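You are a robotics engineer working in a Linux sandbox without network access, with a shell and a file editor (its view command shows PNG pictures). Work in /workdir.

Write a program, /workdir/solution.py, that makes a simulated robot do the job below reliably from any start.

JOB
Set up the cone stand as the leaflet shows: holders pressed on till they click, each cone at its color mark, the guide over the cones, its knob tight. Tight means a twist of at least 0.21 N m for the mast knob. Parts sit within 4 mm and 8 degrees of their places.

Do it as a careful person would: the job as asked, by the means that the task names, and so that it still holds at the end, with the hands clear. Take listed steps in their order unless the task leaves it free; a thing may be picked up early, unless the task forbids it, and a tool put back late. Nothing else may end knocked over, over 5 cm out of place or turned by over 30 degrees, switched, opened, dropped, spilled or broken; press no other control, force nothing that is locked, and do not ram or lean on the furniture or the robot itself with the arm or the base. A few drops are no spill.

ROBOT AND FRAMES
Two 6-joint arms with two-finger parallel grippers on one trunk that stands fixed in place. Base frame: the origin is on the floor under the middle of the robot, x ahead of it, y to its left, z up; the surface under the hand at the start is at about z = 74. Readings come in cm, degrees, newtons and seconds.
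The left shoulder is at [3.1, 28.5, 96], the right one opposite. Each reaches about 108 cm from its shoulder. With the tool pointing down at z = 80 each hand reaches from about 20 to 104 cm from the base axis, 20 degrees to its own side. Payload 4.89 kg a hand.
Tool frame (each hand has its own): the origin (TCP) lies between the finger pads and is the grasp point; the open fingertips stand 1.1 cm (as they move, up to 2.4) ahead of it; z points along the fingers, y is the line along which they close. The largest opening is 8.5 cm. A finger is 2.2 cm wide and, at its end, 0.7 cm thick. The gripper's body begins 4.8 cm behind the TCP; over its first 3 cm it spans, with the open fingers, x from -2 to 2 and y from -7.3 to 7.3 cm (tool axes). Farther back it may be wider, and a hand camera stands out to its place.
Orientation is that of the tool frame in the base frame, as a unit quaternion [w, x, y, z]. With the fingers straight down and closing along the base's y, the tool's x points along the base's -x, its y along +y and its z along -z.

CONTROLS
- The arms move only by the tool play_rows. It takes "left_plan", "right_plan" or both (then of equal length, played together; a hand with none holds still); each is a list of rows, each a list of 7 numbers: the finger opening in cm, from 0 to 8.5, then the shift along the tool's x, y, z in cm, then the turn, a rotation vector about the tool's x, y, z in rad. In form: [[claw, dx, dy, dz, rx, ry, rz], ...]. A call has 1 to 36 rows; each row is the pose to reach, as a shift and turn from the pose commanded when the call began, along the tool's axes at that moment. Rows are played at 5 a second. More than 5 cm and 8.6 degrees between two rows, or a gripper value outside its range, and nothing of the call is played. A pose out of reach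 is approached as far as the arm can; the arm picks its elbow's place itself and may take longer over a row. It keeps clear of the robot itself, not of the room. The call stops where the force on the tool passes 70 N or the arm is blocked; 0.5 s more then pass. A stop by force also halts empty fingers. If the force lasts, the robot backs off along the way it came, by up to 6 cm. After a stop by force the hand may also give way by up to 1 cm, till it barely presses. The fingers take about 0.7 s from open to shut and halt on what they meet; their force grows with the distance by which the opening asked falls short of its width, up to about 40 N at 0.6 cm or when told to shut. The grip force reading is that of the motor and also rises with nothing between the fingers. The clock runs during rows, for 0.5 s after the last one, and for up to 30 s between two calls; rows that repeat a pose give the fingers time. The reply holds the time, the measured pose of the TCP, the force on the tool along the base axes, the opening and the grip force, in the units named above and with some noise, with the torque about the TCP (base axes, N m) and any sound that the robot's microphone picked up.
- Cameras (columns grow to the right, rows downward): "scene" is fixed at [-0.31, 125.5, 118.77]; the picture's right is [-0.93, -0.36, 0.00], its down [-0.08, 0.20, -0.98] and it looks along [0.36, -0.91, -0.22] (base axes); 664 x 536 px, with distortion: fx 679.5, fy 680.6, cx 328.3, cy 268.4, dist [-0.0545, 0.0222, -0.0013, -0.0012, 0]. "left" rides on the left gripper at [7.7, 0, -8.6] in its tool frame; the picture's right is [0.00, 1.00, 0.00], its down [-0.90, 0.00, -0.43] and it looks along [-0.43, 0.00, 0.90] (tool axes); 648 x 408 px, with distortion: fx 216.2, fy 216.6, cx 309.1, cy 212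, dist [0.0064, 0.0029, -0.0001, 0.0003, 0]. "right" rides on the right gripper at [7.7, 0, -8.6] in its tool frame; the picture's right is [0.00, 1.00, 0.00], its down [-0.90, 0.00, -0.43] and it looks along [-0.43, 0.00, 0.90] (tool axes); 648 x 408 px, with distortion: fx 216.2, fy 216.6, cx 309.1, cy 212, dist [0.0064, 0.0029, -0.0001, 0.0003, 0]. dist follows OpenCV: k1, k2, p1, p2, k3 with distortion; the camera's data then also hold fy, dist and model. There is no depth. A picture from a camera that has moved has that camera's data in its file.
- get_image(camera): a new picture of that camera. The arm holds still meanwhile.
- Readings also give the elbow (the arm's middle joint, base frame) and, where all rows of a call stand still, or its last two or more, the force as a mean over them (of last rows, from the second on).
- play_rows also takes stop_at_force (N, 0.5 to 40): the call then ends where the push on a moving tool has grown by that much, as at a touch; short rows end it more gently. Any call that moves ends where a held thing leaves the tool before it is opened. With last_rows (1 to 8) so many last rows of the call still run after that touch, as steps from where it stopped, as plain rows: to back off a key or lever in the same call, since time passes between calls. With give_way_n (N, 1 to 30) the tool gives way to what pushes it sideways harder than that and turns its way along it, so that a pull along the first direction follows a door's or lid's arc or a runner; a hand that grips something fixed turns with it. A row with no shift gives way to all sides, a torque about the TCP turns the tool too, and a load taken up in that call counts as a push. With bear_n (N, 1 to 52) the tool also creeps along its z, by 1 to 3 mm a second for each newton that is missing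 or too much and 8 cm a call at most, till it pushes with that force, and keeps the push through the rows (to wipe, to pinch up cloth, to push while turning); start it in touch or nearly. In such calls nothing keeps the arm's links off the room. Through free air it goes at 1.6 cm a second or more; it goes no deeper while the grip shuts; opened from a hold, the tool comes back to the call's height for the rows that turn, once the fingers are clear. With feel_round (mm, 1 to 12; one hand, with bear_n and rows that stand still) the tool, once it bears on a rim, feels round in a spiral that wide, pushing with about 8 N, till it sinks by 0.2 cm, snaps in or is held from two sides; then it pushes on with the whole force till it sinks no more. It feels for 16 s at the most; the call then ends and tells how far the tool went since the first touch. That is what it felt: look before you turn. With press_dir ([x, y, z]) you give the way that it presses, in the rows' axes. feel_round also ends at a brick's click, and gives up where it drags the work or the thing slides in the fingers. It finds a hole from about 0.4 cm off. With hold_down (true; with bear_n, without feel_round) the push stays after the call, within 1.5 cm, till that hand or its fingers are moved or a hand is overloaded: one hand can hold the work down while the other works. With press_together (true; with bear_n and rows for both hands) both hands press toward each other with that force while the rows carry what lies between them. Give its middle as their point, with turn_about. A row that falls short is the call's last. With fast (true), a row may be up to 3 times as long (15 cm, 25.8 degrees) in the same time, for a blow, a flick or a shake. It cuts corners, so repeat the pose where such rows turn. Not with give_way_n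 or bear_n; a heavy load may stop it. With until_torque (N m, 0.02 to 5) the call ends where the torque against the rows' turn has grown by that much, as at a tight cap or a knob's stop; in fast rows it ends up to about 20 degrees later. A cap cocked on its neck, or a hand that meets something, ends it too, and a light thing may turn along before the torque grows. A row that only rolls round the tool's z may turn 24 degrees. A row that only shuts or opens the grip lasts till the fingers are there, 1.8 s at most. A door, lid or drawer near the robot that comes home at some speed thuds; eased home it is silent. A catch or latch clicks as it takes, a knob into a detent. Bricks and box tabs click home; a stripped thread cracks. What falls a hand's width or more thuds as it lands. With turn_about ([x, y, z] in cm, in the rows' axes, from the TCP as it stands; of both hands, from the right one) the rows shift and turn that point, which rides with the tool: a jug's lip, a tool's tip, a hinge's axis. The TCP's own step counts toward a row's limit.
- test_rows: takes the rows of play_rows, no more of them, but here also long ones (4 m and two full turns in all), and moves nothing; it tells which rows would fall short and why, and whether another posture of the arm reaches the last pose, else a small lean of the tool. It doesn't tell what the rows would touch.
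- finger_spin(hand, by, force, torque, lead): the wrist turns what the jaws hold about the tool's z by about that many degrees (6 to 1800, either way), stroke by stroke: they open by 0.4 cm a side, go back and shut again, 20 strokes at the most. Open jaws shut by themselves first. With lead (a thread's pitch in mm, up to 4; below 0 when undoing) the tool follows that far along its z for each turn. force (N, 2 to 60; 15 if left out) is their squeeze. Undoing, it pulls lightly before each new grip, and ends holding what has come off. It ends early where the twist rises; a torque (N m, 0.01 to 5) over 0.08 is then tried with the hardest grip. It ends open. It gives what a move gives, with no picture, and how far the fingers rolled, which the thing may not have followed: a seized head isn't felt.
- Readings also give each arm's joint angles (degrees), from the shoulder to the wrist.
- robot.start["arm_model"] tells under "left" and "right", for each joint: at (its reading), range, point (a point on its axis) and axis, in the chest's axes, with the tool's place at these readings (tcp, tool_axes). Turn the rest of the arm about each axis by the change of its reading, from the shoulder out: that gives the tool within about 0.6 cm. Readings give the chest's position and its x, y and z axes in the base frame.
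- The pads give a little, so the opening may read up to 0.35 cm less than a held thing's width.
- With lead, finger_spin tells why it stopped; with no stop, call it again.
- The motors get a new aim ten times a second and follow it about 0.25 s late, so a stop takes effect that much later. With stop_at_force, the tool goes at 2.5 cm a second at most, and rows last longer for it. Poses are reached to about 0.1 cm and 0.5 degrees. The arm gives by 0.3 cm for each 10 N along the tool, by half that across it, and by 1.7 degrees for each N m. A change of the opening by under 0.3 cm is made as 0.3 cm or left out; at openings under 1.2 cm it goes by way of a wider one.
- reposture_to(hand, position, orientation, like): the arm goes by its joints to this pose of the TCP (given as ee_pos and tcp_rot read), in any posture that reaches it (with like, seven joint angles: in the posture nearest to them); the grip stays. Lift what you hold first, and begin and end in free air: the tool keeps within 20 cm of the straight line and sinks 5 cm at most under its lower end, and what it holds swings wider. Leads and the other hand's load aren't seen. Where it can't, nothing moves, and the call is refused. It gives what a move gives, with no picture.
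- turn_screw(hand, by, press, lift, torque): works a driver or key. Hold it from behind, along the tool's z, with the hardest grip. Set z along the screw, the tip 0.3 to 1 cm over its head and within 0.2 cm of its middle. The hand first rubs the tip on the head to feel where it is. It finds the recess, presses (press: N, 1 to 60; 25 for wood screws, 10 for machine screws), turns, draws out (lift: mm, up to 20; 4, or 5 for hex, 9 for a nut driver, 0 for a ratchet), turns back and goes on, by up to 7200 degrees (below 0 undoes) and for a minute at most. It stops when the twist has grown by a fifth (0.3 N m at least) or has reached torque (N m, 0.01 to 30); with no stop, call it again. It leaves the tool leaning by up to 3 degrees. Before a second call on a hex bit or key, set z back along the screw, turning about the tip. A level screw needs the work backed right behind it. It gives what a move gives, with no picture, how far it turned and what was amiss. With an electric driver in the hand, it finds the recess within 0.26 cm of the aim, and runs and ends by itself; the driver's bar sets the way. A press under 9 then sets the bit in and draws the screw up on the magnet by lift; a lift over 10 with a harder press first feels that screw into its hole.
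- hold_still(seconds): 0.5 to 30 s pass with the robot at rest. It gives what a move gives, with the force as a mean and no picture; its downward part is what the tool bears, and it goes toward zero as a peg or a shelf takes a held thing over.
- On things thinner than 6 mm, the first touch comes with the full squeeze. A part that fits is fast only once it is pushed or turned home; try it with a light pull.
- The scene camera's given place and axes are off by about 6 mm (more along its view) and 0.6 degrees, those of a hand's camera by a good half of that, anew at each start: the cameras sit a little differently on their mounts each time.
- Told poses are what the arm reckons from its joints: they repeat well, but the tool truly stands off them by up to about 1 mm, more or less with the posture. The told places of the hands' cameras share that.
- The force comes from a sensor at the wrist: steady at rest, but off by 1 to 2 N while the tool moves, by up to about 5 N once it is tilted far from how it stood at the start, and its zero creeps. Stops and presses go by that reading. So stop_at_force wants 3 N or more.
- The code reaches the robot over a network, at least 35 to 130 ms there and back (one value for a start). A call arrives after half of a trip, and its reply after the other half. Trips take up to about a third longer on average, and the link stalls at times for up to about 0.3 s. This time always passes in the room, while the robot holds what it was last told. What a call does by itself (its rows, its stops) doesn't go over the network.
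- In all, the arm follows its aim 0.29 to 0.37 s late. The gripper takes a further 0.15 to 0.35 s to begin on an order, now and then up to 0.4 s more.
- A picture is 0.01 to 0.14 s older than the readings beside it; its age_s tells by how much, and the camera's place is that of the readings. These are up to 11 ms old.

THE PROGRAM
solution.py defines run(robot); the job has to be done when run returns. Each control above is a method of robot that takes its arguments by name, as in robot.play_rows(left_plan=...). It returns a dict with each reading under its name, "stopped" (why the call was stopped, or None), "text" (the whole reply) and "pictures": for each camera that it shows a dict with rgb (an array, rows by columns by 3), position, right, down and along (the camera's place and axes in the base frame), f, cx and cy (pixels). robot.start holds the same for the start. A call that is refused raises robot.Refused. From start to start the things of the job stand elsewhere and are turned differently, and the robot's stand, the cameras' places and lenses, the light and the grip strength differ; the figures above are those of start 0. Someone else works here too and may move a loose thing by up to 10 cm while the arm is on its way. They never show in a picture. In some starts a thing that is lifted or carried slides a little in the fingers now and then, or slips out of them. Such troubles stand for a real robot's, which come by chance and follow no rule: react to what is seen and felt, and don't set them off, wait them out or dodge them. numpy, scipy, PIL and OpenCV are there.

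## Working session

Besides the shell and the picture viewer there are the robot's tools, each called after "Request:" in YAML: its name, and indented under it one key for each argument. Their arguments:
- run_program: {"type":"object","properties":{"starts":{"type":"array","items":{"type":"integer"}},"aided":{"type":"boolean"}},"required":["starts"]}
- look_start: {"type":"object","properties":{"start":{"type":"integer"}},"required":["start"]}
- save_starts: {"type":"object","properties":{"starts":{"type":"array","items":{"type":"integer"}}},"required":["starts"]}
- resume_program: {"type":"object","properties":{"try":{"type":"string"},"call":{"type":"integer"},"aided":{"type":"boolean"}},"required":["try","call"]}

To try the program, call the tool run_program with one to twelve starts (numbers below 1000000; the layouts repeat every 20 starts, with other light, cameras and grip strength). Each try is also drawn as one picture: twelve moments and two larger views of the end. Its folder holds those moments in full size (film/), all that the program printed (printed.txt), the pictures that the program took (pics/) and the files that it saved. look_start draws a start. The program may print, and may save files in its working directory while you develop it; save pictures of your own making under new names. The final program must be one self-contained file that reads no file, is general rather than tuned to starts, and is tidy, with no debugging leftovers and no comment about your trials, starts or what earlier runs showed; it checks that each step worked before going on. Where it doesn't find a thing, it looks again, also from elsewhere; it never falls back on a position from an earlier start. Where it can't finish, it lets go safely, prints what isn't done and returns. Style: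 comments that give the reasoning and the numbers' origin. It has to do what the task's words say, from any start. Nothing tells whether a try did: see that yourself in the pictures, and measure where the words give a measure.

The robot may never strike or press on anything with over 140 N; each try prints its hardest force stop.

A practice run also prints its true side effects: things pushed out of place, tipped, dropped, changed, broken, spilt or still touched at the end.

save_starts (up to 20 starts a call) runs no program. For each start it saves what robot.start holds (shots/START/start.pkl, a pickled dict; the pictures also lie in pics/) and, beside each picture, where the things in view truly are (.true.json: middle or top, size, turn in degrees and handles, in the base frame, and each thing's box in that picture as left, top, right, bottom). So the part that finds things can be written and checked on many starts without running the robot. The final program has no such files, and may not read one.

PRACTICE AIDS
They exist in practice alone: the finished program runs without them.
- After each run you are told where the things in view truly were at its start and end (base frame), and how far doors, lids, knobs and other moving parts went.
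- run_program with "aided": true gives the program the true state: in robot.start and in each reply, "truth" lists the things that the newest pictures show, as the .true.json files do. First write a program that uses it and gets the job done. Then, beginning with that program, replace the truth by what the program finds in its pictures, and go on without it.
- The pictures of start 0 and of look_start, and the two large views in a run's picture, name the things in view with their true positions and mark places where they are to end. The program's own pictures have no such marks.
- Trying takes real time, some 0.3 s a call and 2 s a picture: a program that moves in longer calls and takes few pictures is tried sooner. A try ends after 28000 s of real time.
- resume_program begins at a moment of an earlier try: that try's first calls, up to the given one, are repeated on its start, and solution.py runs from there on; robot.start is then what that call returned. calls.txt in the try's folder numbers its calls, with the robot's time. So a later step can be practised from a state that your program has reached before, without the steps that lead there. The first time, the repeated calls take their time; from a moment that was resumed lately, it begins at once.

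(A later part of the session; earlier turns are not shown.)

```bash
cd /workdir/dev && cat p3_vision.py p4_hand.py
```

```text
# ---------------------------------------------------------------- measuring in pictures

DIRECTIONS = 16   # into which edges are sorted for the search


def camera_pose(picture):
    axes = np.stack([picture["right"], picture["down"], picture["along"]], 1)
    return Pose(picture["position"], Rotation.from_matrix(axes).as_matrix())


class View:
    """One picture, with the camera's place corrected by the calibrated error of its mount."""

    def __init__(self, picture, told, mount, hand):
        self.told, self.camera = told, told @ mount
        self.focal = np.array([picture["f"], picture.get("fy", picture["f"])])
        self.centre = np.array([picture["cx"], picture["cy"]])
        self.dist = picture.get("dist", np.zeros(5))
        self.rgb = np.asarray(picture["rgb"], np.float32)
        self.hand = hand   # (shape, pose) of the gripper, which is always in the picture

    def project(self, points):
        q = self.camera.inv() @ points
        depth = np.maximum(q[..., 2], 0.1)
        x, y = np.clip(q[..., 0] / depth, -3, 3), np.clip(q[..., 1] / depth, -3, 3)
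        k1, k2, p1, p2, k3 = self.dist
        r = x * x + y * y
        radial = 1 + r * (k1 + r * (k2 + r * k3))
        bent = [x * radial + 2 * p1 * x * y + p2 * (r + 2 * x * x), y * radial + p1 * (r + 2 * y * y) + 2 * p2 * x * y]
        return np.stack(bent, -1) * self.focal + self.centre

    def shows(self, points, screens=()):
        """Which points lie in the picture and aren't hidden by the hand or by the (shape, pose) screens."""
        uv = self.project(points)
        seen = ((uv > 4) & (uv < np.array(self.rgb.shape[1::-1]) - 5)).all(1)
        seen &= (points - self.camera.p) @ self.camera.R[:, 2] > 2
        for shape, pose in (self.hand, *screens):
            back = pose.inv()
            seen[seen] = ~shape.hides(back @ self.camera.p, back @ points[seen])
        return seen

    def sample(self, uv, image=None):
        uv = np.asarray(uv, np.float32)
        return cv2.remap(self.rgb if image is None else image, uv[..., 0], uv[..., 1], cv2.INTER_LINEAR,
                         borderMode=cv2.BORDER_REPLICATE)

    def edges(self, shape, pose, screens=()):
        """The shape's visible edges (base frame), and their places, directions and outward normals in the picture."""
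        edges = shape.edges_from(pose.inv() @ self.camera.p)
        edges = np.hstack([pose @ edges[:, :3], edges[:, 3:6] @ pose.R.T, edges[:, 6:9] @ pose.R.T, edges[:, 9:]])
        edges = edges[self.shows(edges[:, :3], [(shape, pose), *screens])]
        uv = self.project(edges[:, :3])
        along = unit(self.project(edges[:, :3] + 0.01 * edges[:, 3:6]) - uv)
        outward = self.project(edges[:, :3] + 0.01 * edges[:, 6:9]) - uv
        normal = along[:, ::-1] * (1, -1)
        return edges, uv, along, normal * np.where((outward * normal).sum(1) < 0, -1, 1)[:, None]

    def match(self, shape, pose, reach, screens=()):
        """Looks across each visible edge of the shape, up to reach pixels, for its edge in the picture.

        Returns the edges, their normals in the picture, how far off the edge was found, and a weight
        from 0 (none found) to 1 (a clear one).
        """
        edges, uv, along, normal = self.edges(shape, pose, screens)
        if not len(edges):
            return edges, normal, np.zeros(0), np.zeros(0)
        steps = np.arange(-np.ceil(reach) - 2, np.ceil(reach) + 2.1, 0.5)
        across = uv[:, None] + steps[:, None] * normal[:, None]
        profile = np.mean([self.sample(across + k * along[:, None]) for k in (-1, 0, 1)], 0)
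        slope = 2 * gaussian_filter1d(profile, 1.2, axis=1, order=1, mode="nearest")
        polarity = edges[:, 9:10]
        strength = np.where(polarity == EITHER, np.sqrt((slope ** 2).mean(2)), -polarity * slope.mean(2))
        # Contrast counts against the brightness nearby, so that an edge in shadow is as good as one in the light.
        contrast = strength / (gaussian_filter1d(profile.mean(2), 3, axis=1, mode="nearest") + 30)
        clarity = np.clip((contrast - 0.012) / 0.05, 0, 1)
        peak = (strength >= np.roll(strength, 1, 1)) & (strength > np.roll(strength, -1, 1)) & (np.abs(steps) <= reach)
        merit = peak * clarity * np.sqrt(np.maximum(contrast, 0)) * np.exp(-(steps / reach) ** 2)
        row, best = np.arange(len(uv)), np.clip(merit.argmax(1), 1, len(steps) - 2)
        a, b, c = (strength[row, best + k] for k in (-1, 0, 1))
        offset = steps[best] + 0.5 * np.clip(0.5 * (a - c) / np.minimum(a - 2 * b + c, -1e-6), -1, 1)
        return edges, normal, offset, clarity[row, best] * (merit[row, best] > 0)

    @cached_property
    def edge_maps(self):
        """How clear an edge lies within 2 px of each pixel (0 to 255), by [polarity matters, its normal's direction]."""
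        smooth = cv2.GaussianBlur(self.rgb, (0, 0), 0.8)
        du, dv = cv2.Sobel(smooth, -1, 1, 0, scale=1 / 8), cv2.Sobel(smooth, -1, 0, 1, scale=1 / 8)
        level = cv2.GaussianBlur(smooth.mean(2), (0, 0), 1.5) + 30
        steepest = np.sqrt((du ** 2 + dv ** 2).mean(2))
        maps = np.zeros((2, DIRECTIONS, *level.shape), np.uint8)
        for k in range(DIRECTIONS):
            a = 2 * np.pi * k / DIRECTIONS
            slope = du * float(np.cos(a)) + dv * float(np.sin(a))
            either = np.sqrt((slope ** 2).mean(2))
            for matters, strength in enumerate((either, -slope.mean(2))):
                clarity = np.clip((strength / level - 0.012) / 0.06, 0, 1) * (either > 0.92 * steepest)
                maps[matters, k] = 255 * cv2.GaussianBlur(cv2.dilate(clarity, np.ones((3, 3))), (0, 0), 0.8)
        return maps

    def votes(self, shape, pose, shifts, screens=()):
        """For each shift of the pose the sum of clarity along the shape's edges, and how many points that sums."""
        edges, _, _, normal = self.edges(shape, pose, screens)
        keep = np.linspace(0, len(edges) - 1, min(len(edges), 80)).astype(int)
        edges, normal = edges[keep], normal[keep] * np.where(edges[keep, 9:10] == DARK, -1, 1)
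        direction = np.round(np.arctan2(normal[:, 1], normal[:, 0]) / (2 * np.pi) * DIRECTIONS).astype(int) % DIRECTIONS
        uv = np.round(self.project(edges[:, :3] + shifts[:, None])).astype(int)
        u, v = np.moveaxis(np.clip(uv, 0, np.array(self.rgb.shape[1::-1]) - 1), -1, 0)
        return self.edge_maps[(edges[:, 9] != EITHER).astype(int), direction, v, u].sum(1) / 255, len(edges)

    def gradient(self, points, normal):
        """Pixels along the normal for each cm that the points move (base axes)."""
        uv = self.project(points)
        return np.stack([((self.project(points + 0.01 * a) - uv) * normal).sum(1) for a in (X, Y, Z)], 1) / 0.01


class Belief:
    """What is known of a pose before looking.

    sigma is in cm and degrees, along and about the given axes; the shifts are those of pivot, a point of the part.
    """

    def __init__(self, pose, sigma, axes=np.eye(3), pivot=(0, 0, 0)):
        self.pose = pose
        at_pivot = np.eye(6)
        at_pivot[:3, 3:] = np.cross(np.eye(3), pose.R @ pivot).T
        scaled = at_pivot.T @ np.kron(np.eye(2), axes) / np.r_[sigma[:3], np.radians(sigma[3:])]
        self.information = scaled @ scaled.T

    def pull(self, pose):
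        return self.information @ np.r_[self.pose.p - pose.p, rotvec(self.pose.R @ pose.R.T)]


EDGE_NOISE = 0.6   # px; more than one edge point's scatter, since neighbours share their errors


def edge_rows(view, shape, pose, reach, screens):
    """One weighted linear equation for each edge found: by the part's twist, by the camera's, and the misfit."""
    edges, normal, offset, weight = view.match(shape, pose, reach, screens)
    points = edges[:, :3]
    g = view.gradient(points, normal)
    w = np.sqrt(weight / (1 + (offset / (0.3 * reach)) ** 2) ** 2) / (EDGE_NOISE * max(1, reach / 2))
    by_part = np.hstack([g, np.cross(points - pose.p, g)])
    by_camera = -np.hstack([g @ view.told.R, np.cross(points - view.camera.p, g) @ view.told.R])
    return by_part * w[:, None], by_camera * w[:, None], offset * w


def fit(shape, belief, views, screens=(), reaches=(6, 4, 3, 2, 1.5, 1.5), start=None):
    """Moves a shape till its edges lie on those in the pictures (Gauss-Newton, with a narrowing search)."""
    pose = start or belief.pose
    for reach in reaches:
        H, b = belief.information.copy(), belief.pull(pose)
        for view in views:
            J, _, misfit = edge_rows(view, shape, pose, reach, screens)
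            H, b = H + J.T @ J, b + J.T @ misfit
        pose = pose.nudged(np.linalg.solve(H, b))
    return pose


def agreement(shape, pose, views, screens=()):
    """The share of the visible edge points that the pictures bear out to within a pixel."""
    hits = []
    for view in views:
        _, _, offset, weight = view.match(shape, pose, 2, screens)
        hits.append(np.minimum(2 * weight, 1) * np.exp(-(offset / 1.0) ** 2))
    hits = np.concatenate(hits)
    return hits.sum() / max(len(hits), 25)


def search(shape, ways, middle, half, views, screens=()):
    """Yields, likeliest first, poses of a shape that rests in one of the ways (poses) within half (x, y) of middle."""
    nearest = min(np.linalg.norm(view.camera.p - middle) / view.focal[0] for view in views)
    step, n = 3 * nearest, 12   # 3 px, as edge_maps forgives 2; what is visible is worked out once for n by n places
    shifts = step * (np.array([(i, j, 0) for i in range(n) for j in range(n)]) - (n - 1) / 2 * (X + Y))
    tiles = [step * n * (np.arange(k) - (k - 1) / 2) for k in np.ceil(2 * np.array(half) / (step * n)).astype(int)]
    found = []
    for way, x, y in itertools.product(ways, *tiles):
        pose = way.shifted(middle + (x, y, 0))
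        sums, counts = zip(*(view.votes(shape, pose, shifts, screens) for view in views))
        scores = sum(sums) / max(sum(counts), 30 * len(views))
        found += [(scores[k], pose, shifts[k]) for k in np.argsort(-scores)[:12]]
    told = []
    for _, pose, shift in sorted(found, key=lambda item: -item[0])[:600]:
        pose = pose.shifted(shift)
        if all(flat(pose.p - other.p) > 1.2 or angle(pose.up, other.up) > 40 for other in told):
            told.append(pose)
            yield pose


def calibrate(views, things, mount):
    """Finds the error of a hand camera's mount from parts that it saw under several rolls and tilts.

    things is a list of (shape, belief); the parts' poses are refined along with the mount.
    """
    poses = [belief.pose for _, belief in things]
    as_told = Belief(Pose(), (0.5, 0.5, 0.5, 0.5, 0.5, 0.5))   # the mount is off by some mm and tenths of a degree
    for reach in (12, 10, 8, 8, 6, 4, 3, 2, 2, 1.5, 1.5):
        H, b = np.zeros((6 + 6 * len(things),) * 2), np.zeros(6 + 6 * len(things))
        H[:6, :6], b[:6] = as_told.information, as_told.pull(mount)
        for k, (shape, belief) in enumerate(things):
            own = np.arange(6 * k + 6, 6 * k + 12)
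            H[np.ix_(own, own)], b[own] = belief.information, belief.pull(poses[k])
            both = np.r_[:6, own]
            for view in views:
                view.camera = view.told @ mount
                by_part, by_camera, misfit = edge_rows(view, shape, poses[k], reach, ())
                J = np.hstack([by_camera, by_part])
                H[np.ix_(both, both)] += J.T @ J
                b[both] += J.T @ misfit
        step = np.linalg.solve(H, b).reshape(-1, 6)
        mount = mount.nudged(step[0])
        poses = [pose.nudged(twist) for pose, twist in zip(poses, step[1:])]
    for view in views:
        view.camera = view.told @ mount
    return mount, poses


# ---------------------------------------------------------------- the hands

DOWN = np.diag([-1.0, 1.0, -1.0])   # fingers straight down, the camera on the robot's side


class Trouble(Exception):
    """A step didn't work out; the text says what was seen or felt."""


def tool_axes(yaw=0.0, lean=0.0):
    """Fingers down, their tips leaning away from the camera by lean, all turned about the vertical by yaw."""
    return turn(Z, yaw) @ turn(Y, -lean) @ DOWN


def heading(tool):
    return Pose(R=tool.R @ DOWN).yaw


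def line(a, b, step, turn_step=8.0):
    """Tool poses from a (left out) to b. The wrist rolls by way of heading 0, never through its stop."""
    roll = heading(b) - heading(a)
    rest = Rotation.from_matrix(a.R.T @ turn(Z, -roll) @ b.R)
    n = int(np.ceil(max(np.linalg.norm(b.p - a.p) / step, (abs(roll) + np.degrees(rest.magnitude())) / turn_step, 1)))
    return [Pose(a.p + t * (b.p - a.p), turn(Z, t * roll) @ a.R @ Rotation.from_rotvec(t * rest.as_rotvec()).as_matrix())
            for t in np.arange(1, n + 1) / n]


def hand_balls(opening):
    """Balls (x, y, z, radius in the tool frame) that enclose the fingers, the body, the camera and the wrist."""
    tip, w = fingertip(opening), opening / 2
    balls = [(0, 0, -8, 4.2), (0, 0, -12, 4.5), (0, 0, -17, 5.0), (0, 0, -24.2, 6.5),
             (8.2, 0, -9.7, 3.2), (4.5, 0, -12, 2.5), (-4.5, 0, -12, 2.0)]
    for s in (1, -1):
        balls += [(x, s * (w + y), tip, 0.05) for x in (-1.1, 0, 1.1) for y in (0, 0.7)]
        balls += [(x, s * (w + 0.4), tip - z, 0.7) for x in (-0.6, 0.6) for z in (0.9, 1.8)]
        balls += [(0, s * (w + 0.7), tip - 3, 1.4), (0, s * (w + 1.3), tip - 5, 2.0), (0, s * (w + 1.0), -6, 2.3)]
    return np.array(balls, float)


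class Hand:
    """One arm with its gripper and camera. Poses are in a frame that both hands agree on."""

    def __init__(self, robot, side):
        self.robot, self.side = robot, side
        self.outward = 1 if side == "left" else -1
        self.shoulder = np.add(robot.start["chest position"], robot.start["arm_model"][side]["point"][0])
        self.mount = Pose()          # the error of the camera's mount
        self.bias = np.zeros(3)      # what this arm reads more than the common frame
        self.opening = 8.5
        self.read(robot.start)
        self.eye = self.pose.inv() @ camera_pose(robot.start["pictures"][side])   # the camera in the tool frame

    def read(self, reply):
        w, x, y, z = reply[self.side + "_tcp_rot"]
        self.pose = Pose(reply[self.side + "_ee_pos"] - self.bias, Rotation.from_quat([x, y, z, w]).as_matrix())
        self.width = reply[self.side + "_width"]
        self.force, self.torque = np.array(reply[self.side + "_force"]), np.array(reply[self.side + "_ft_torque"])
        self.stopped, self.text = reply["stopped"], reply["text"]

    def wrist(self, tool):
        """The middle of the joint that ends the forearm, and the share of the arm's length that it takes.

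        From arm_model: the last two axes meet 24.2 behind the TCP, 13.4 inward of the arm's plane and
        10 from that joint; upper arm and forearm are 81.7 together.
        """
        w = tool.p - 24.2 * tool.up - self.shoulder
        bearing = np.arctan2(w[1], w[0]) + self.outward * np.arcsin(min(13.4 / flat(w), 1))
        across = np.array([-np.sin(bearing), np.cos(bearing), 0])
        joint = w + 10 * unit(np.cross(across, tool.up)) - (w @ across) * across
        rolled_too_far = abs(heading(tool) - np.degrees(bearing)) > 160   # the roll's stops are at 175
        return self.shoulder + joint, np.inf if rolled_too_far else np.linalg.norm(joint) / 81.7

    def reaches(self, *tools, stretch=0.975):
        """By default the elbow must stay bent by 25 degrees; straighter, the arm no longer moves finely."""
        return all(self.wrist(tool)[1] < stretch for tool in tools)

    def play(self, tools, **options):
        """Goes through the tool poses, till the end or a stop."""
        per_call = 36 if abs(heading(tools[-1]) - heading(self.pose)) < 150 else 18   # rotation vectors end at 180
        for first in range(0, len(tools), per_call):
            steps = [self.pose.inv() @ tool for tool in tools[first:first + per_call]]
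            rows = [[float(v) for v in (self.opening, *step.p, *rotvec(step.R))] for step in steps]
            self.read(self.robot.play_rows(**{self.side + "_plan": rows}, **options))
            if self.stopped:
                return

    def move(self, goal, step=3.5):
        """A straight move through what should be free air."""
        self.play(line(self.pose, goal, step) + [goal])
        if self.stopped or np.linalg.norm(self.pose.p - goal.p) > 1:
            raise Trouble(f"the {self.side} hand didn't get where it was sent ({self.stopped or 'it fell short'})")

    def feel(self, shift, force):
        """Moves by shift or till the push has grown by force."""
        self.play(line(self.pose, self.pose.shifted(shift), 0.4), stop_at_force=force)

    def press(self, direction, force, seconds):
        self.play([self.pose] * int(5 * seconds), bear_n=force, press_dir=[float(v) for v in direction @ self.pose.R])

    def relax(self, free):
        """Gives way till the force is that of free air, so that the hand doesn't spring when it lets go."""
        for _ in range(5):
            load = self.force - free
            if np.linalg.norm(load) < 2.5:
                return
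            along = load @ self.pose.up * self.pose.up   # the arm gives 0.03 cm/N along the tool, half of that across
            self.play(line(self.pose, self.pose.shifted(0.02 * (load + along)), 1))

    def jaws(self, opening):
        self.opening = opening
        self.play([self.pose] * 2)

    def look(self):
        """The camera's axes are told more finely than the tool's, the tool's place more truly than the camera's."""
        picture = self.robot.get_image(camera=self.side)["pictures"][self.side]
        self.pose = Pose(self.pose.p, camera_pose(picture).R @ self.eye.R.T)
        return View(picture, self.pose @ self.eye, self.mount, (gripper_shape(self.width), self.pose))
```

```bash
cd /workdir/dev && cat p5_scene.py
```

```text
# ---------------------------------------------------------------- what is where

@dataclass(eq=False)
class Kind:
    name: str
    shape: Shape
    top: float = 0.0       # its height
    period: int = 0        # the turn after which it looks and fits the same; 0 for round parts
    rest: float = 0.0      # how far over the board it is laid out
    tips: float = 0.0      # how far over its foot the fingertips go
    width: float = 0.0     # its width between the fingers there
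    clear: float = 0.0     # how far over its seat it is free of what it goes on
    mouth: float = 0.0     # how far over its seat it stops if it misses
    push: float = 0.0      # N that bring it home

    @property
    def turns(self):
        return [Pose(R=turn(Z, a)) for a in range(0, 360, self.period or 15)]

    @cached_property
    def points(self):
        """Points all over its outline."""
        return np.vstack([self.shape.edges_from(100 * eye)[k::4, :3] for k, eye in ((0, X), (2, Y))])


BASE = Kind("base", base_shape(), PIN_TOP, 360)
# A holder slides down its pin with up to 14 N and clicks at about 25 N; the other fits are loose.
HOLDER = Kind("holder", holder_shape(), HOLDER_TOP, tips=1.3, width=3.2, clear=6.0, mouth=6.0, push=28)
CONE = Kind("cone", cone_shape(), CONE_TOP, tips=7.7, width=4.2, clear=5.6, mouth=5.5, push=8)
MAST = Kind("mast", mast_shape(), MAST_TOP, 90, tips=10.7, width=1.8, clear=3.0, mouth=3.0, push=20)
ROD = Kind("rod", rod_shape(), ROD_TOP, 90, tips=12.45, width=1.2, clear=3.0, mouth=3.0, push=20)
GUIDE = Kind("guide", guide_shape(), HUB_TOP, 360, GUIDE_REST, tips=0.3, width=2.8, clear=3.4, mouth=2.1, push=8)
KNOB = Kind("knob", knob_shape(), KNOB_TOP, tips=0.25, width=3.0, clear=1.2, mouth=1.2, push=4)
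KIT = {BASE: 1, GUIDE: 1, CONE: 4, MAST: 1, ROD: 1, HOLDER: 4, KNOB: 1}   # large before small: they hide things
BOARD = board_shape()
SURE = 0.45   # agreement; right fits reach 0.5 to 0.9, wrong ones stay under 0.4


class Part:
    """A part of the kit. It rides with its carrier: the hand that holds it, or the part that it is set on."""

    def __init__(self, kind, pose):
        self.kind, self.carrier, self.local = kind, None, pose
        self.colour = None

    @property
    def pose(self):
        return self.carrier.pose @ self.local if self.carrier else self.local

    def put(self, pose, carrier):
        self.carrier, self.local = carrier, carrier.pose.inv() @ pose if carrier else pose

    def rides_on(self, other):
        return self is other or isinstance(self.carrier, Part) and self.carrier.rides_on(other)

    @property
    def middle(self):
        return self.pose @ (0, 0, self.kind.top / 2)


def find_board(views):
    """The board's pose from its green mat, or None: first by the green area, then by the mat's edges."""
    grid = np.stack(np.meshgrid(np.arange(15.0, 110), np.arange(-85.0, 86), [74 + BOARD_THICK], indexing="ij"), -1)[:, :, 0]
    votes = np.zeros(grid.shape[:2], np.float32)
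    for view in views:
        green, light = (view.rgb[..., 1] + 3) / (view.rgb[..., 0] + 3), view.rgb.sum(2)
        green /= np.median(green[light >= np.percentile(light, 80)])   # the pale table tells the colour cast
        seen = view.shows(grid.reshape(-1, 3)).reshape(votes.shape)
        votes += seen * np.where(view.sample(view.project(grid), green) > 1.25, 1, -0.5)
    share = cv2.blur(votes, tuple(int(2 * half) - 1 for half in BOARD_HALF[::-1]), borderType=cv2.BORDER_CONSTANT)
    middle = grid[np.unravel_index(share.argmax(), share.shape)]
    ways = [Pose(R=turn(Z, a)) for a in np.arange(-12, 12.1, 1.5)]
    pose = fit(BOARD, Belief(next(search(BOARD, ways, middle, (2, 2), views)), (1, 1, 0.05, 0.05, 0.05, 1)), views)
    return pose if share.max() > 0.2 and agreement(BOARD, pose, views) > 0.2 else None


def resting_ways(kind, doubt):
    """Poses, from the board's top, in which a part may rest: as laid out (doubt 0), or in rarer ways."""
    step = 3 if kind.period == 360 else 15
    if doubt == 0:
        return [Pose((0, 0, kind.rest), turn(Z, a)) for a in ((-step, 0, step) if kind.period else (0,))]
    if kind.period:
        return [Pose((0, 0, z), turn(Z, a)) for z in {0, kind.rest} for a in range(0, kind.period, step)]
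    on_rim = [Pose((0, 0, -0.3), turn(turn(Z, a) @ X, tilt)) for a in range(0, 360, 45) for tilt in (17, 33)]
    return [Pose(), Pose((0, 0, -BOARD_THICK)), *on_rim]


def colour_at(points, views, screens):
    """The typical logarithms of red, green and blue at the points; the median leaves out glare and print."""
    seen = [view.sample(view.project(points)[None])[0][view.shows(points, screens)] for view in views]
    seen = np.vstack(seen)
    return np.log(np.median(seen, 0) + 5) if len(seen) else None


class Scene:
    """The board, the parts and what must not be touched."""

    def __init__(self, board):
        self.board, self.parts, self.blocks = board, [], []
        self.room = Shape()   # in the board's frame: the table, and the leaflet, which leans back behind the board
        self.room.solid(square(300), -10, -BOARD_THICK)
        self.room.solids.append(np.array([(-0.894, 0, 0.447, -15.6), (0, 0, 1, 27), (0, 1, 0, 32), (0, -1, 0, 32)]))

    def all(self, kind):
        return [part for part in self.parts if part.kind is kind]

    def screens(self, but=None):
        """(shape, pose) of all that may hide or hinder something, but for one part and what rides on it."""
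        return [(part.kind.shape, part.pose) for part in self.parts if not part.rides_on(but)] + self.blocks

    def clearance(self, hand, tools, opening, part=None, grip=None):
        """The least gap between the hand at these poses (with part at grip, if given) and all but that part."""
        balls = hand_balls(opening)
        if grip:
            balls = np.vstack([balls, np.c_[grip @ part.kind.points, np.zeros(len(part.kind.points))]])
        points = np.vstack([np.vstack([tool @ balls[:, :3], hand.wrist(tool)[0]]) for tool in tools])
        radii = np.tile(np.append(balls[:, 3], 8), len(tools))
        ground = min((shape.gap(self.board.inv() @ points) - radii).min() for shape in (BOARD, self.room))
        things = min(((shape.gap(pose.inv() @ points) - radii).min() for shape, pose in self.screens(part)), default=9)
        return ground, things

    def refine(self, kind, guess, views, screens):
        """(agreement, pose) of a loose part. One view tells only its place on the board; several tell a tilt too."""
        play = 0.5 if kind in (MAST, ROD) else 0.05   # these two stand loosely in blocks
        fits = []
        if len(views) > 1:
            guess = fit(kind.shape, Belief(guess, (1, 1, 0.4, 10, 10, 4)), views, screens)
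            fits.append((agreement(kind.shape, guess, views, screens) - 0.06, guess))   # level, unless clearly not
            heights = self.board.p[2] + np.array([kind.rest, 0, -BOARD_THICK])
            guess = Pose((*guess.p[:2], heights[np.abs(heights - guess.p[2]).argmin()]), turn(Z, guess.yaw))
        pose = fit(kind.shape, Belief(guess, (1, 1, 0.02, play, play, 4)), views, screens)
        return max(fits + [(agreement(kind.shape, pose, views, screens), pose)], key=lambda item: item[0])

    def candidates(self, kind, ways, middle, half, views, count, but=None):
        """(agreement, pose) of what looks like a part of that kind and isn't one of the known parts, best first."""
        screens, found = self.screens(but), []
        middle = np.append(middle[:2], self.board.p[2])
        guesses = (pose for pose in search(kind.shape, ways, middle, half, views, screens) if self.is_free(kind, pose, but))
        for guess in itertools.islice(guesses, count):
            score, pose = self.refine(kind, guess, views, screens)
            if score > SURE and self.is_free(kind, pose, but):
                found.append((score, pose))
        return sorted(found, key=lambda item: -item[0])

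    def is_free(self, kind, pose, but=None):
        """Whether a part could be there without sharing room with another."""
        points = pose @ np.vstack([kind.points, (0, 0, kind.top / 2)])
        return all(part.kind.shape.gap(part.pose.inv() @ points).min() > -0.4 for part in self.parts if not part.rides_on(but))

    def take_stock(self, kinds, regions, doubt):
        """Adds the parts that are still missing; a region is (middle, half, views). Returns the kinds still short."""
        for kind in kinds:
            missing = KIT[kind] - len(self.all(kind))
            if missing:
                ways = [Pose(R=self.board.R) @ way for way in resting_ways(kind, doubt)]
                found = [(*item, region[2]) for region in regions
                         for item in self.candidates(kind, ways, *region, count=2 * missing + 2)]
                for _, pose, views in sorted(found, key=lambda item: -item[0]):
                    if len(self.all(kind)) < KIT[kind] and self.is_free(kind, pose):
                        self.add(Part(kind, pose), views)
        return [kind for kind in kinds if len(self.all(kind)) < KIT[kind]]

    def add(self, part, views):
        self.parts.append(part)
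        self.note_colour(part, views)
        if part.kind in (MAST, ROD) and part.pose.tilt < 10:
            block = Shape()
            block.solid(square(3.6), 0, 2.4)
            self.blocks.append((block, part.pose))

    def note_colour(self, part, views):
        if part.kind is CONE:
            flank = [turn(Z, a) @ (3.0 - 0.095 * z, 0, z) for a in range(0, 360, 20) for z in (4, 6, 8)]
            colour = colour_at(part.pose @ flank, views, self.screens())
            part.colour = part.colour if colour is None else colour

    def track(self, part, views, half=2.0):
        """Measures a loose part where it was last seen; tells whether it is still there."""
        way = Pose((0, 0, part.pose.p[2] - self.board.p[2]), part.pose.R)
        found = self.candidates(part.kind, [way], part.pose.p, (half, half), views, 2, part)
        if found:
            print("   track", part.kind.name, round(found[0][0], 2), found[0][1].p, round(found[0][1].yaw, 1), round(found[0][1].tilt, 1), views[-1].no)  # DEV
            part.put(found[0][1], None)
        return bool(found)
```

```bash
cd /workdir/dev && cat p6_job.py; cat x_log.py dv.py build.sh
```

```text
# ---------------------------------------------------------------- the job

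# Offsets to try in turn when a part misses its mouth: the fits forgive about 1 mm.
PECKS = [np.zeros(3)] + [turn(Z, a) @ X * r for r, n in ((0.13, 6), (0.26, 12)) for a in np.arange(n) * 360 / n]


class Job:
    def __init__(self, robot):
        self.hands = [Hand(robot, "left"), Hand(robot, "right")]
        self.scene = None
        self.marks = None

    # ------------------------------------------------------------ getting about

    def park(self, hand):
        """Beside the board's near corner, out of the other hand's way."""
        goal = Pose((42, 45 * hand.outward, 108), DOWN)
        if np.linalg.norm(hand.pose.p - goal.p) > 2:
            self.travel(hand, goal, alone=False)

    def held(self, hand):
        return next((part for part in self.scene.parts if part.carrier is hand), None)

    def travel(self, hand, goal, alone=True):
        """Up, over and down, no higher than it takes to clear everything: what slips then hasn't far to fall."""
        for other in self.hands:
            if alone and other is not hand:
                self.park(other)
        part = self.held(hand)
        opening = hand.width if part else max(hand.width, hand.opening)
        # An empty hand crosses above the tallest loose part, in case one has been moved into its way.
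        lowest = min(hand.pose.p[2], goal.p[2]) if part or flat(goal.p - hand.pose.p) < 3 else self.scene.board.p[2] + 20
        for z, pull in itertools.product(lowest + np.arange(0, 40.0), (0, 8, 16)):
            a, b = (pose.shifted(Z * max(z - pose.p[2], 0)) for pose in (hand.pose, goal))
            via = line(a, b, np.linalg.norm(b.p - a.p) / 1.9 + 1e-3, 360)[0]
            stops = [a, via.shifted(-pull * X), b] if pull else [a, b]
            tools = [a] + [tool for start, end in zip(stops, stops[1:]) for tool in line(start, end, 1.5)]
            ground, things = self.scene.clearance(hand, tools, opening, part, part and part.local)
            if ground > 0.8 and things > 1.0 and hand.reaches(*tools[1:], stretch=0.995):
                for stop in (*stops, goal):
                    if np.linalg.norm(stop.p - hand.pose.p) > 0.3 or stop is b:
                        hand.move(stop)
                return
        raise Trouble(f"no free way for the {hand.side} hand")

    def look_from(self, hand, place, yaw=0.0, lean=0.0):
        """A picture with the TCP at that place, or as near to it as the hand gets freely."""
        for back, up in sorted(itertools.product(range(0, 30, 3), range(0, 24, 3)), key=sum):
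            tool = Pose(place + back * unit((hand.shoulder - place) * (1, 1, 0)) + up * Z, tool_axes(yaw, lean))
            if hand.reaches(tool) and min(self.scene.clearance(hand, [tool], 8.5, self.held(hand))) > 2:
                self.travel(hand, tool)
                return hand.look()
        raise Trouble(f"no place for the {hand.side} hand to look from")

    # ------------------------------------------------------------ first look

    def survey(self):
        for x, z in ((58, 110), (45, 115), (68, 115)):
            for hand in self.hands:
                hand.move(Pose((x, 24 * hand.outward, z), DOWN))
            views = [hand.look() for hand in self.hands]
            board = find_board(views)
            if board:
                break
        else:
            raise Trouble("the board wasn't found")
        scene = self.scene = Scene(board)
        regions = []
        for hand in self.hands:
            self.calibrate_camera(hand)
            regions.append(self.look_over(hand, 0))
        for shift in (0, 8, -8):
            if shift:
                regions = [self.look_over(hand, shift) for hand in self.hands[::-1]]
            if not any(scene.take_stock(KIT, regions, doubt) == [] for doubt in (0, 1)):
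                continue
            return
        raise Trouble("not found: " + ", ".join(kind.name for kind in scene.take_stock(KIT, [], 0)))

    def look_over(self, hand, shift):
        """Three pictures of the hand's half of the board, as a region to search in."""
        board = self.scene.board
        views = [self.look_from(hand, board @ (x + shift, y * hand.outward, z))
                 for x, y, z in ((-4, 17, 25), (3, 29, 33), (-4, 40, 25))]
        return board @ (0, 24 * hand.outward, 0), (22, 26), views

    def calibrate_camera(self, hand):
        """Finds the error of the camera's mount from the base and the guide, seen under rolls and tilts."""
        scene = self.scene
        known = scene.all(BASE) if hand is not self.hands[0] else []
        for attempt in range(4):
            scene.parts = []
            region = (scene.board.p, (20, 22), [self.look_from(hand, scene.board @ (4, 5 * attempt * hand.outward, 28))])
            if scene.take_stock((BASE, GUIDE), [region], 0) and scene.take_stock((BASE, GUIDE), [region], 1):
                continue
            base, guide = scene.parts
            place = scene.board @ (-3, 0, 19)
            views = [self.look_from(hand, place + dx * X, yaw, lean)
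                     for yaw, lean, dx in ((0, -20, 2), (80, 0, 0), (0, 25, -3), (-80, 0, 0), (0, 0, 2))]
            things = [(part.kind.shape, Belief(part.pose, (1, 1, 0.3, 0.05, 0.05, 2))) for part in scene.parts]
            mount, poses = calibrate(views, things, hand.mount)
            scores = [agreement(shape, pose, [view]) for (shape, _), pose in zip(things, poses) for view in views]
            print(hand.side, mount.p, np.degrees(rotvec(mount.R)), [p.p for p in poses], np.round(scores, 2))  # DEV
            if min(scores) > SURE:   # else one of the two was moved between the pictures
                break
        else:
            raise Trouble("the base and the guide weren't both found")
        hand.mount = mount
        # The arms disagree by about 1 mm; the second one takes the first one's frame.
        if known and np.linalg.norm(poses[0].p - known[0].pose.p) < 0.4:
            hand.bias = poses[0].p - known[0].pose.p
            hand.pose = hand.pose.shifted(-hand.bias)
        for part, pose in zip(scene.parts, poses):
            part.put(pose.shifted(-hand.bias), None)
        scene.board.p[2] = base.pose.p[2]
        labels = [[(MARK_X + x, y + dy, PLATE_TOP) for x in (-0.3, 0, 0.3) for dy in (-1.5, -1.2, -0.9, 0.9, 1.2, 1.5)] for y in PIN_Y]
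        self.marks = [colour_at(poses[0] @ label, views, ()) for label in labels]

    # ------------------------------------------------------------ picking up

    def nearest_hand(self, point):
        return min(self.hands, key=lambda hand: flat(point - hand.shoulder))

    def locate(self, hand, part):
        """Finds a loose part afresh, since it may have been moved: where it was, else further and further round."""
        scene, kind = self.scene, part.kind
        above = np.append(part.middle[:2], scene.board.p[2] + max(kind.top + 11, 20))
        views = [self.look_from(hand, above + 7 * hand.outward * Y)]
        if scene.track(part, views):
            return views
        print(f"The {kind.name} isn't where it was; looking for it.")
        for height, half in ((26, 14), (32, 30)):
            above[2] = scene.board.p[2] + height
            views = [self.look_from(hand, above + shift) for shift in ((-2, 9, 0), (5, 0, 5), (-2, -9, 0))]
            for doubt in (0, 1):
                ways = [Pose(R=scene.board.R) @ way for way in resting_ways(kind, doubt)]
                found = scene.candidates(kind, ways, part.middle, (half, half), views, 4, part)
                if found:
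                    print("   found", [(round(s, 2), p.p, round(p.tilt)) for s, p in found])  # DEV
                    part.put(found[0][1], None)
                    scene.note_colour(part, views)
                    return views
        raise Trouble(f"the {kind.name} wasn't found")

    def best_turn(self, hand, part, pose, tool_in_part, opening, rise, sweep=0):
        """(cost, turn): which of a part's like turns suits the hand best for holding it at that pose."""
        options = [(np.inf, None)]
        for like in part.kind.turns:
            tool = pose @ like @ tool_in_part
            tools = [tool, tool.shifted(Z * rise / 2), tool.shifted(Z * rise), tool.shifted(-4 * tool.up)]
            tools += [pose @ Pose(R=turn(Z, a)) @ like @ tool_in_part for a in (-sweep, sweep) if sweep]
            if tool.up[2] < -0.3 and hand.reaches(*tools):
                ground, things = self.scene.clearance(hand, tools, opening, part)
                if ground > 0.05 and things > 0.1:
                    stretch = max(hand.wrist(tool)[1] for tool in tools)
                    cost = abs(heading(tool)) / 200 + max(0.8 - things, 0) + max(stretch - 0.8, 0) * 3
                    options.append((cost, like))
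        return min(options, key=lambda item: item[0])

    def plan(self, part, seat):
        """(hand, the tool in the part's frame): a grip that is free and in reach both here and at the seat."""
        kind, best = part.kind, (np.inf, None, None)
        for lean in (0, 10, -10, 20, -20, 30, -30, 40, -40, 50, -50):
            if best[0] < abs(lean) / 25:
                break
            # The pads meet the part's axis 1.1 behind their tips, whose lowest corner stays at kind.tips.
            axes, a = tool_axes(0, lean), np.radians(lean)
            pads = Z * (kind.tips + 1.1 * (np.cos(a) + abs(np.sin(a))))
            tool = Pose(pads - (fingertip(kind.width) - 1.1) * axes[:, 2], axes)
            for hand in self.hands:
                here, like = self.best_turn(hand, part, part.pose, tool, kind.width + 2.3, 4)
                there, _ = self.best_turn(hand, part, seat, tool, kind.width + 1.3, kind.clear + 2, 45 * (kind is KNOB))
                cost = abs(lean) / 25 + here + there + 0.25 * (hand is not self.nearest_hand(part.middle))
                if cost < best[0]:
                    best = (cost, hand, like @ tool)
        if best[1] is None:
            raise Trouble(f"no free grip on the {kind.name}")
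        print("   plan", kind.name, best[1].side, round(best[0], 2), "heading", round(heading(part.pose @ best[2])), "lean", round(angle(best[2].up, -Z)))  # DEV
        return best[1:]

    def pick(self, part, seat):
        """Grips a loose part; returns the hand."""
        scene, kind = self.scene, part.kind
        views = self.locate(self.nearest_hand(part.middle), part)
        hand, tool = self.plan(part, seat)
        planned = part.pose @ tool
        hand.opening = kind.width + 2.3
        self.travel(hand, planned.shifted(-(kind.top - kind.tips + 1.5) * planned.up))
        for final in (False, True):
            views = [hand.look()] + ([] if final else views)
            if not scene.track(part, views):
                raise Trouble(f"the {kind.name} was gone when the hand got there")
            grasp = part.pose @ tool
            if flat(grasp.p - planned.p) > 1.2 or angle(grasp.up, planned.up) > 8:
                raise Trouble(f"the {kind.name} stands otherwise than it seemed from afar")
            if not final:
                hand.move(grasp.shifted(grasp.up * ((hand.pose.p - grasp.p) @ grasp.up)))
                hand.feel(grasp.p - hand.pose.p, 8)
                if np.linalg.norm(grasp.p - hand.pose.p) > 0.4:
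                    raise Trouble(f"the fingers met something on their way round the {kind.name}")
        if np.linalg.norm(grasp.p - hand.pose.p) > 0.12:
            hand.move(grasp)
        hand.jaws(0)
        if abs(hand.width - kind.width) > 0.45:
            raise Trouble(f"the fingers shut to {hand.width} cm, which isn't the {kind.name}'s width")
        part.home = part.pose
        view = hand.look()
        part.put(part.pose, hand)
        part.local.p[1] -= (part.local @ (0, 0, kind.tips + 1.1))[1]   # the fingers centre it
        part.seen = self.fit_in_hand(hand, part, view)[1]
        return hand

    def fit_in_hand(self, hand, part, view):
        """(agreement, pose in the tool frame) of a held part: it can slide along the pads and swing between them."""
        pivot = Pose((0, 0, part.kind.tips + 1.1))
        belief = Belief(part.pose, (0.5, 0.1, 0.5, 1, 5, 1), hand.pose.R, pivot.p)
        pose = fit(part.kind.shape, belief, [view], reaches=(10, 8, 6, 4, 3, 2, 1.5, 1.5))
        return agreement(part.kind.shape, pose, [view]), hand.pose.inv() @ pose

    def check_grip(self, hand, part, view):
        """Compares the held part with how it looked when it was gripped."""
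        if abs(hand.width - part.kind.width) > 0.6:
            raise Trouble(f"the {part.kind.name} has left the fingers")
        score, seen = self.fit_in_hand(hand, part, view)
        pad = (0, 0, part.kind.tips + 1.1)
        print("   grip", round(score, 2), "pad", seen @ pad - part.seen @ pad, "foot", seen.p - part.seen.p, "rot", np.degrees(rotvec(seen.R @ part.seen.R.T)), "| ref-table", part.seen @ pad - part.local @ pad, view.no)  # DEV

    # ------------------------------------------------------------ putting together

    def seat_pose(self, part, target, seat):
        """Where the part is to go: in line with the mouth of its target, which may lean in its play."""
        mouth = target.pose @ (seat + Z * part.kind.mouth)
        socket = self.scene.all(BASE)[0].pose @ (SOCKET_X, 0, PLATE_TOP)
        up = unit(mouth - socket) if part.kind is KNOB else Z
        return Pose(mouth - up * part.kind.mouth, swing(Z, up) @ turn(Z, target.pose.yaw))

    def measure(self, part, views):
        """Measures a part of the stand anew, after all that it rests on; returns the agreement."""
        scene, shape = self.scene, part.kind.shape
        screens = [(other.kind.shape, other.pose) for other in scene.parts if other is not part] + scene.blocks
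        if part.carrier:
            score = self.measure(part.carrier, views)
            if part.kind is HOLDER:
                return score
            belief, reaches = Belief(part.pose, (0.1, 0.1, 0.03, 1.5, 1.5, 3)), (12, 9, 6, 4, 3, 2, 1.5, 1.5)
        else:
            belief, reaches = Belief(part.pose, (0.5, 0.5, 0.02, 0.05, 0.05, 2)), (6, 4, 3, 2, 1.5, 1.5)
        old = part.pose  # DEV
        part.put(fit(shape, belief, views, screens, reaches), part.carrier)
        score = agreement(shape, part.pose, views, screens)
        print("   measure", part.kind.name, round(score, 2), "moved", part.pose.p - old.p, "top", part.pose @ (0, 0, part.kind.top), "yaw", round(part.pose.yaw, 1), "tilt", round(part.pose.tilt, 1), views[-1].no)  # DEV
        return score

    def join(self, hand, part, target, seat):
        """Brings the held part into the mouth of its target; returns the force that the wrist read in free air."""
        kind = part.kind
        _, like = self.best_turn(hand, part, self.seat_pose(part, target, seat), part.local.inv(), kind.width + 1.3,
                                 kind.clear + 2, 45 * (kind is KNOB))
        if like is None:
            raise Trouble(f"the {kind.name}'s place is out of reach")

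        def over(height, side=(0, 0, 0)):
            pose = self.seat_pose(part, target, seat)
            return (pose @ like @ part.local.inv()).shifted(pose.up * height + side)

        for tries, offset in enumerate(PECKS):
            if tries % 4 == 0:
                # What is held hides the wobbly top of the mast, so that is seen from both sides first.
                views = []
                for side in (-4, 4, 0) if target.kind in (MAST, ROD, GUIDE) else (0,):
                    self.travel(hand, over(kind.clear + 1.5, side * over(0).R[:, 1]))
                    views.append(hand.look())
                self.check_grip(hand, part, views[-1])
                if self.measure(target, views) < 0.3:
                    raise Trouble(f"the {target.kind.name} isn't where it was")
            hand.move(over(kind.clear + 0.3, offset), 2)
            free = hand.force
            hand.feel(over(kind.mouth - 1, offset).p - hand.pose.p, 15 if kind is HOLDER else 5)
            sunk = over(kind.mouth).p[2] - hand.pose.p[2]
            print("   peck", tries, "sunk", round(sunk, 2), "off", (hand.pose.p - over(kind.mouth - sunk).p)[:2], hand.force, hand.stopped and "stop")  # DEV
            if sunk > 0.3:
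                return free
            hand.move(hand.pose.shifted(Z * (kind.clear + 0.3 - kind.mouth + sunk)), 1)
        raise Trouble(f"the {kind.name} doesn't go in")

    def press_home(self, hand, part, seat):
        """Pushes the part down to its seat (a pose); a holder has to click as well."""
        kind = part.kind
        left = part.pose.p[2] - seat.p[2]
        hand.feel(-Z * (left - 0.3), kind.push)
        clicked = "snap" in hand.text or "click" in hand.text
        for force in (kind.push, 1.2 * kind.push + 2, 1.4 * kind.push + 4):
            hand.press(-Z, force, 2 + max(part.pose.p[2] - seat.p[2], 0))
            clicked = clicked or "snap" in hand.text or "click" in hand.text
            print("   press", force, "left", part.pose.p - seat.p, hand.force, clicked)  # DEV
            if part.pose.p[2] - seat.p[2] < 0.25 and (clicked or kind is not HOLDER):
                return
        raise Trouble(f"the {kind.name} doesn't go home")

    def let_go(self, hand, part):
        hand.jaws(part.kind.width + 1.3)
        hand.move(hand.pose.shifted(-(part.kind.top - part.kind.tips + 2) * hand.pose.up), 2)

    def mount(self, part, target, seat):
        """Takes a loose part to its seat, a point in the target's frame."""
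        print("MOUNT", part.kind.name, part.pose.p)  # DEV
        seat = np.array(seat, float)
        hand = self.pick(part, self.seat_pose(part, target, seat))
        free = self.join(hand, part, target, seat)
        if part.kind is KNOB:
            self.tighten(hand, part)
        else:
            self.press_home(hand, part, self.seat_pose(part, target, seat))
        hand.relax(free)
        yaw = wrap(part.pose.yaw - target.pose.yaw, part.kind.period or 1e-6)
        part.put(target.pose @ Pose(seat, turn(Z, yaw)), target)
        self.let_go(hand, part)
        self.measure(part, [hand.look()])

    def tighten(self, hand, knob):
        raise Trouble("knob")

    def cone_for(self, mark):
        """The loose cone for a mark, by the pairing of all that are left whose colours agree best."""
        cones = [cone for cone in self.scene.all(CONE) if not cone.carrier]

        def misfit(order):
            d = np.array([cone.colour - colour for cone, colour in zip(order, self.marks[mark:])])
            light = d.mean(1)   # orange and brown differ mostly in lightness, which the lamps shift for all alike
            return np.sum((d - light[:, None]) ** 2) + 0.3 * np.sum((light - light.mean()) ** 2)
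        return min(itertools.permutations(cones), key=misfit)[0]

    def assemble(self):
        self.survey()
        scene = self.scene
        base, guide, mast, rod, knob = (scene.all(kind)[0] for kind in (BASE, GUIDE, MAST, ROD, KNOB))
        holders = []
        for y in PIN_Y:
            holders.append(min((part for part in scene.all(HOLDER) if not part.carrier), key=lambda part: flat(part.middle - base.middle)))
            self.mount(holders[-1], base, (0, y, PLATE_TOP))
        for mark, holder in enumerate(holders):
            self.mount(self.cone_for(mark), holder, (0, 0, FLANGE_TOP))
        self.mount(mast, base, (SOCKET_X, 0, PLATE_TOP))
        self.mount(rod, mast, (0, 0, MAST_TOP - MAST_BORE))
        self.mount(guide, rod, (0, 0, COLLAR_TOP))
        self.mount(knob, guide, (0, 0, HUB_TOP))


def run(robot):
    try:
        Job(robot).assemble()
    except Trouble as trouble:
        print("TROUBLE", trouble)

# ---- DEV
import pickle, sys, time, traceback
np.set_printoptions(precision=3, suppress=True, linewidth=170)
LOG = []
_look = Hand.look
def _logged(self):
    v = _look(self)
    f = sys._getframe(1); tag = f.f_code.co_name + '<' + f.f_back.f_code.co_name
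    LOG.append(dict(tag=tag, side=self.side, tool=(self.pose.p, self.pose.R), width=self.width, bias=self.bias, eye=(self.eye.p, self.eye.R), mount=(self.mount.p, self.mount.R),
                    parts=[(p.kind.name, p.pose.p, p.pose.R, p.carrier is self) for p in (JOB[0].scene.parts if JOB and JOB[0].scene else [])]))
    v.no = len(LOG) - 1
    return v
Hand.look = _logged
JOB = []
_init = Job.__init__
def _init2(self, robot):
    _init(self, robot); JOB.append(self)
Job.__init__ = _init2
_run = run
def run(robot):
    try: _run(robot)
    finally:
        pickle.dump(LOG, open('log.pkl', 'wb'))
# dev helpers
import pickle,sys,os,glob,json,time
HERE=os.path.dirname(os.path.abspath(__file__))
for f in ('p1_geom.py','p2_models.py','p3_vision.py','p4_hand.py','p5_scene.py','p6_job.py'): exec(open(os.path.join(HERE,f)).read())
np.set_printoptions(precision=3,suppress=True,linewidth=170)
View.no=-1
KINDS={k.name:k for k in KIT}
def overlay(view,items,sc=3,crop=None,screens=(),g=0.7,label=''):
    im=cv2.resize(view.rgb[:,:,::-1],None,fx=sc,fy=sc,interpolation=cv2.INTER_CUBIC); im=(255*(np.clip(im,0,255)/255)**g).astype(np.uint8)
    allp=[]
    for shape,pose in items:
        e,n,o,w=view.match(shape,pose,2,[s for s in screens if s[1] is not pose])
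        if not len(e): continue
        uv=(view.project(e[:,:3])+0.5)*sc-0.5; allp.append(uv)
        for p,oo,ww in zip(uv,o,w):
            c=(0,255,0) if ww>0.3 and abs(oo)<0.8 else (0,200,255) if ww>0.3 else (0,0,255)
            cv2.circle(im,(int(p[0]*16),int(p[1]*16)),14,c,-1,cv2.LINE_AA,4)
    if crop:
        c=np.vstack(allp) if allp else np.array([[300*sc,200*sc]]); c=(c.max(0)+c.min(0))/2
        im=cv2.getRectSubPix(im,crop,(float(int(c[0])),float(int(c[1]))))
    cv2.putText(im,label,(3,14),0,0.5,(0,255,255),1)
    return im
def sheet(ims,cols,out='/tmp/a.png'):
    h=max(i.shape[0] for i in ims); w=max(i.shape[1] for i in ims)
    ims=[cv2.copyMakeBorder(i,0,h-i.shape[0],0,w-i.shape[1],0) for i in ims]
    while len(ims)%cols: ims.append(ims[0]*0)
    cv2.imwrite(out,np.vstack([np.hstack(ims[i:i+cols]) for i in range(0,len(ims),cols)]))
def load(name,final=True):
    d=os.path.join(HERE,'../runs',name); log=pickle.load(open(d+'/log.pkl','rb'))
    files=[f for f in sorted(glob.glob(d+'/pics/*.json')) if not os.path.basename(f).startswith('000') and 'true' not in f and 'scene' not in f]
    files=files[-len(log):]; assert len(files)==len(log),(len(files),len(log))
    last={e['side']:e for e in log}; out=[]
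    for i,(f,e) in enumerate(zip(files,log)):
        pic=json.load(open(f)); pic['rgb']=cv2.imread(f[:-5]+'.png')[:,:,::-1]
        c=last[e['side']] if final else e
        tool=Pose(*e['tool']).shifted(e['bias']-c['bias']); told=tool@Pose(*e['eye']) if 'eye' in e else camera_pose(pic).shifted(-c['bias'])
        v=View(pic,told,Pose(*c['mount']),(gripper_shape(e['width']),tool)); v.tag=e['tag']; v.side=e['side']; v.tool=tool; v.width=e['width']; v.no=i; v.age=pic.get('age_s')
        v.parts=[(n,Pose(p,R),h) for n,p,R,h in e['parts']]; out.append(v)
    return out
def cut(v,point,half=40,sc=3,g=0.7,label=''):
    u=v.project(np.array(point,float)); im=cv2.getRectSubPix(v.rgb[:,:,::-1].copy(),(2*half,2*half),(float(u[0]),float(u[1])))
    im=cv2.resize(im,None,fx=sc,fy=sc,interpolation=cv2.INTER_CUBIC); im=(255*(np.clip(im,0,255)/255)**g).astype(np.uint8)
    cv2.putText(im,label or f'{v.no}',(3,14),0,0.5,(0,255,255),1); return im
def whole(v,sc=1,g=0.7):
    im=cv2.resize(v.rgb[:,:,::-1],None,fx=sc,fy=sc,interpolation=cv2.INTER_AREA); im=(255*(np.clip(im,0,255)/255)**g).astype(np.uint8)
    cv2.putText(im,f'{v.no} {v.tag}',(3,14),0,0.5,(0,255,255),1); return im
#!/bin/sh
cd /workdir/dev; cat p1_geom.py p2_models.py p3_vision.py p4_hand.py p5_scene.py p6_job.py "$@" > ../solution.py; python3 -m pyflakes ../solution.py 2>/dev/null | head; python3 -m py_compile ../solution.py
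```

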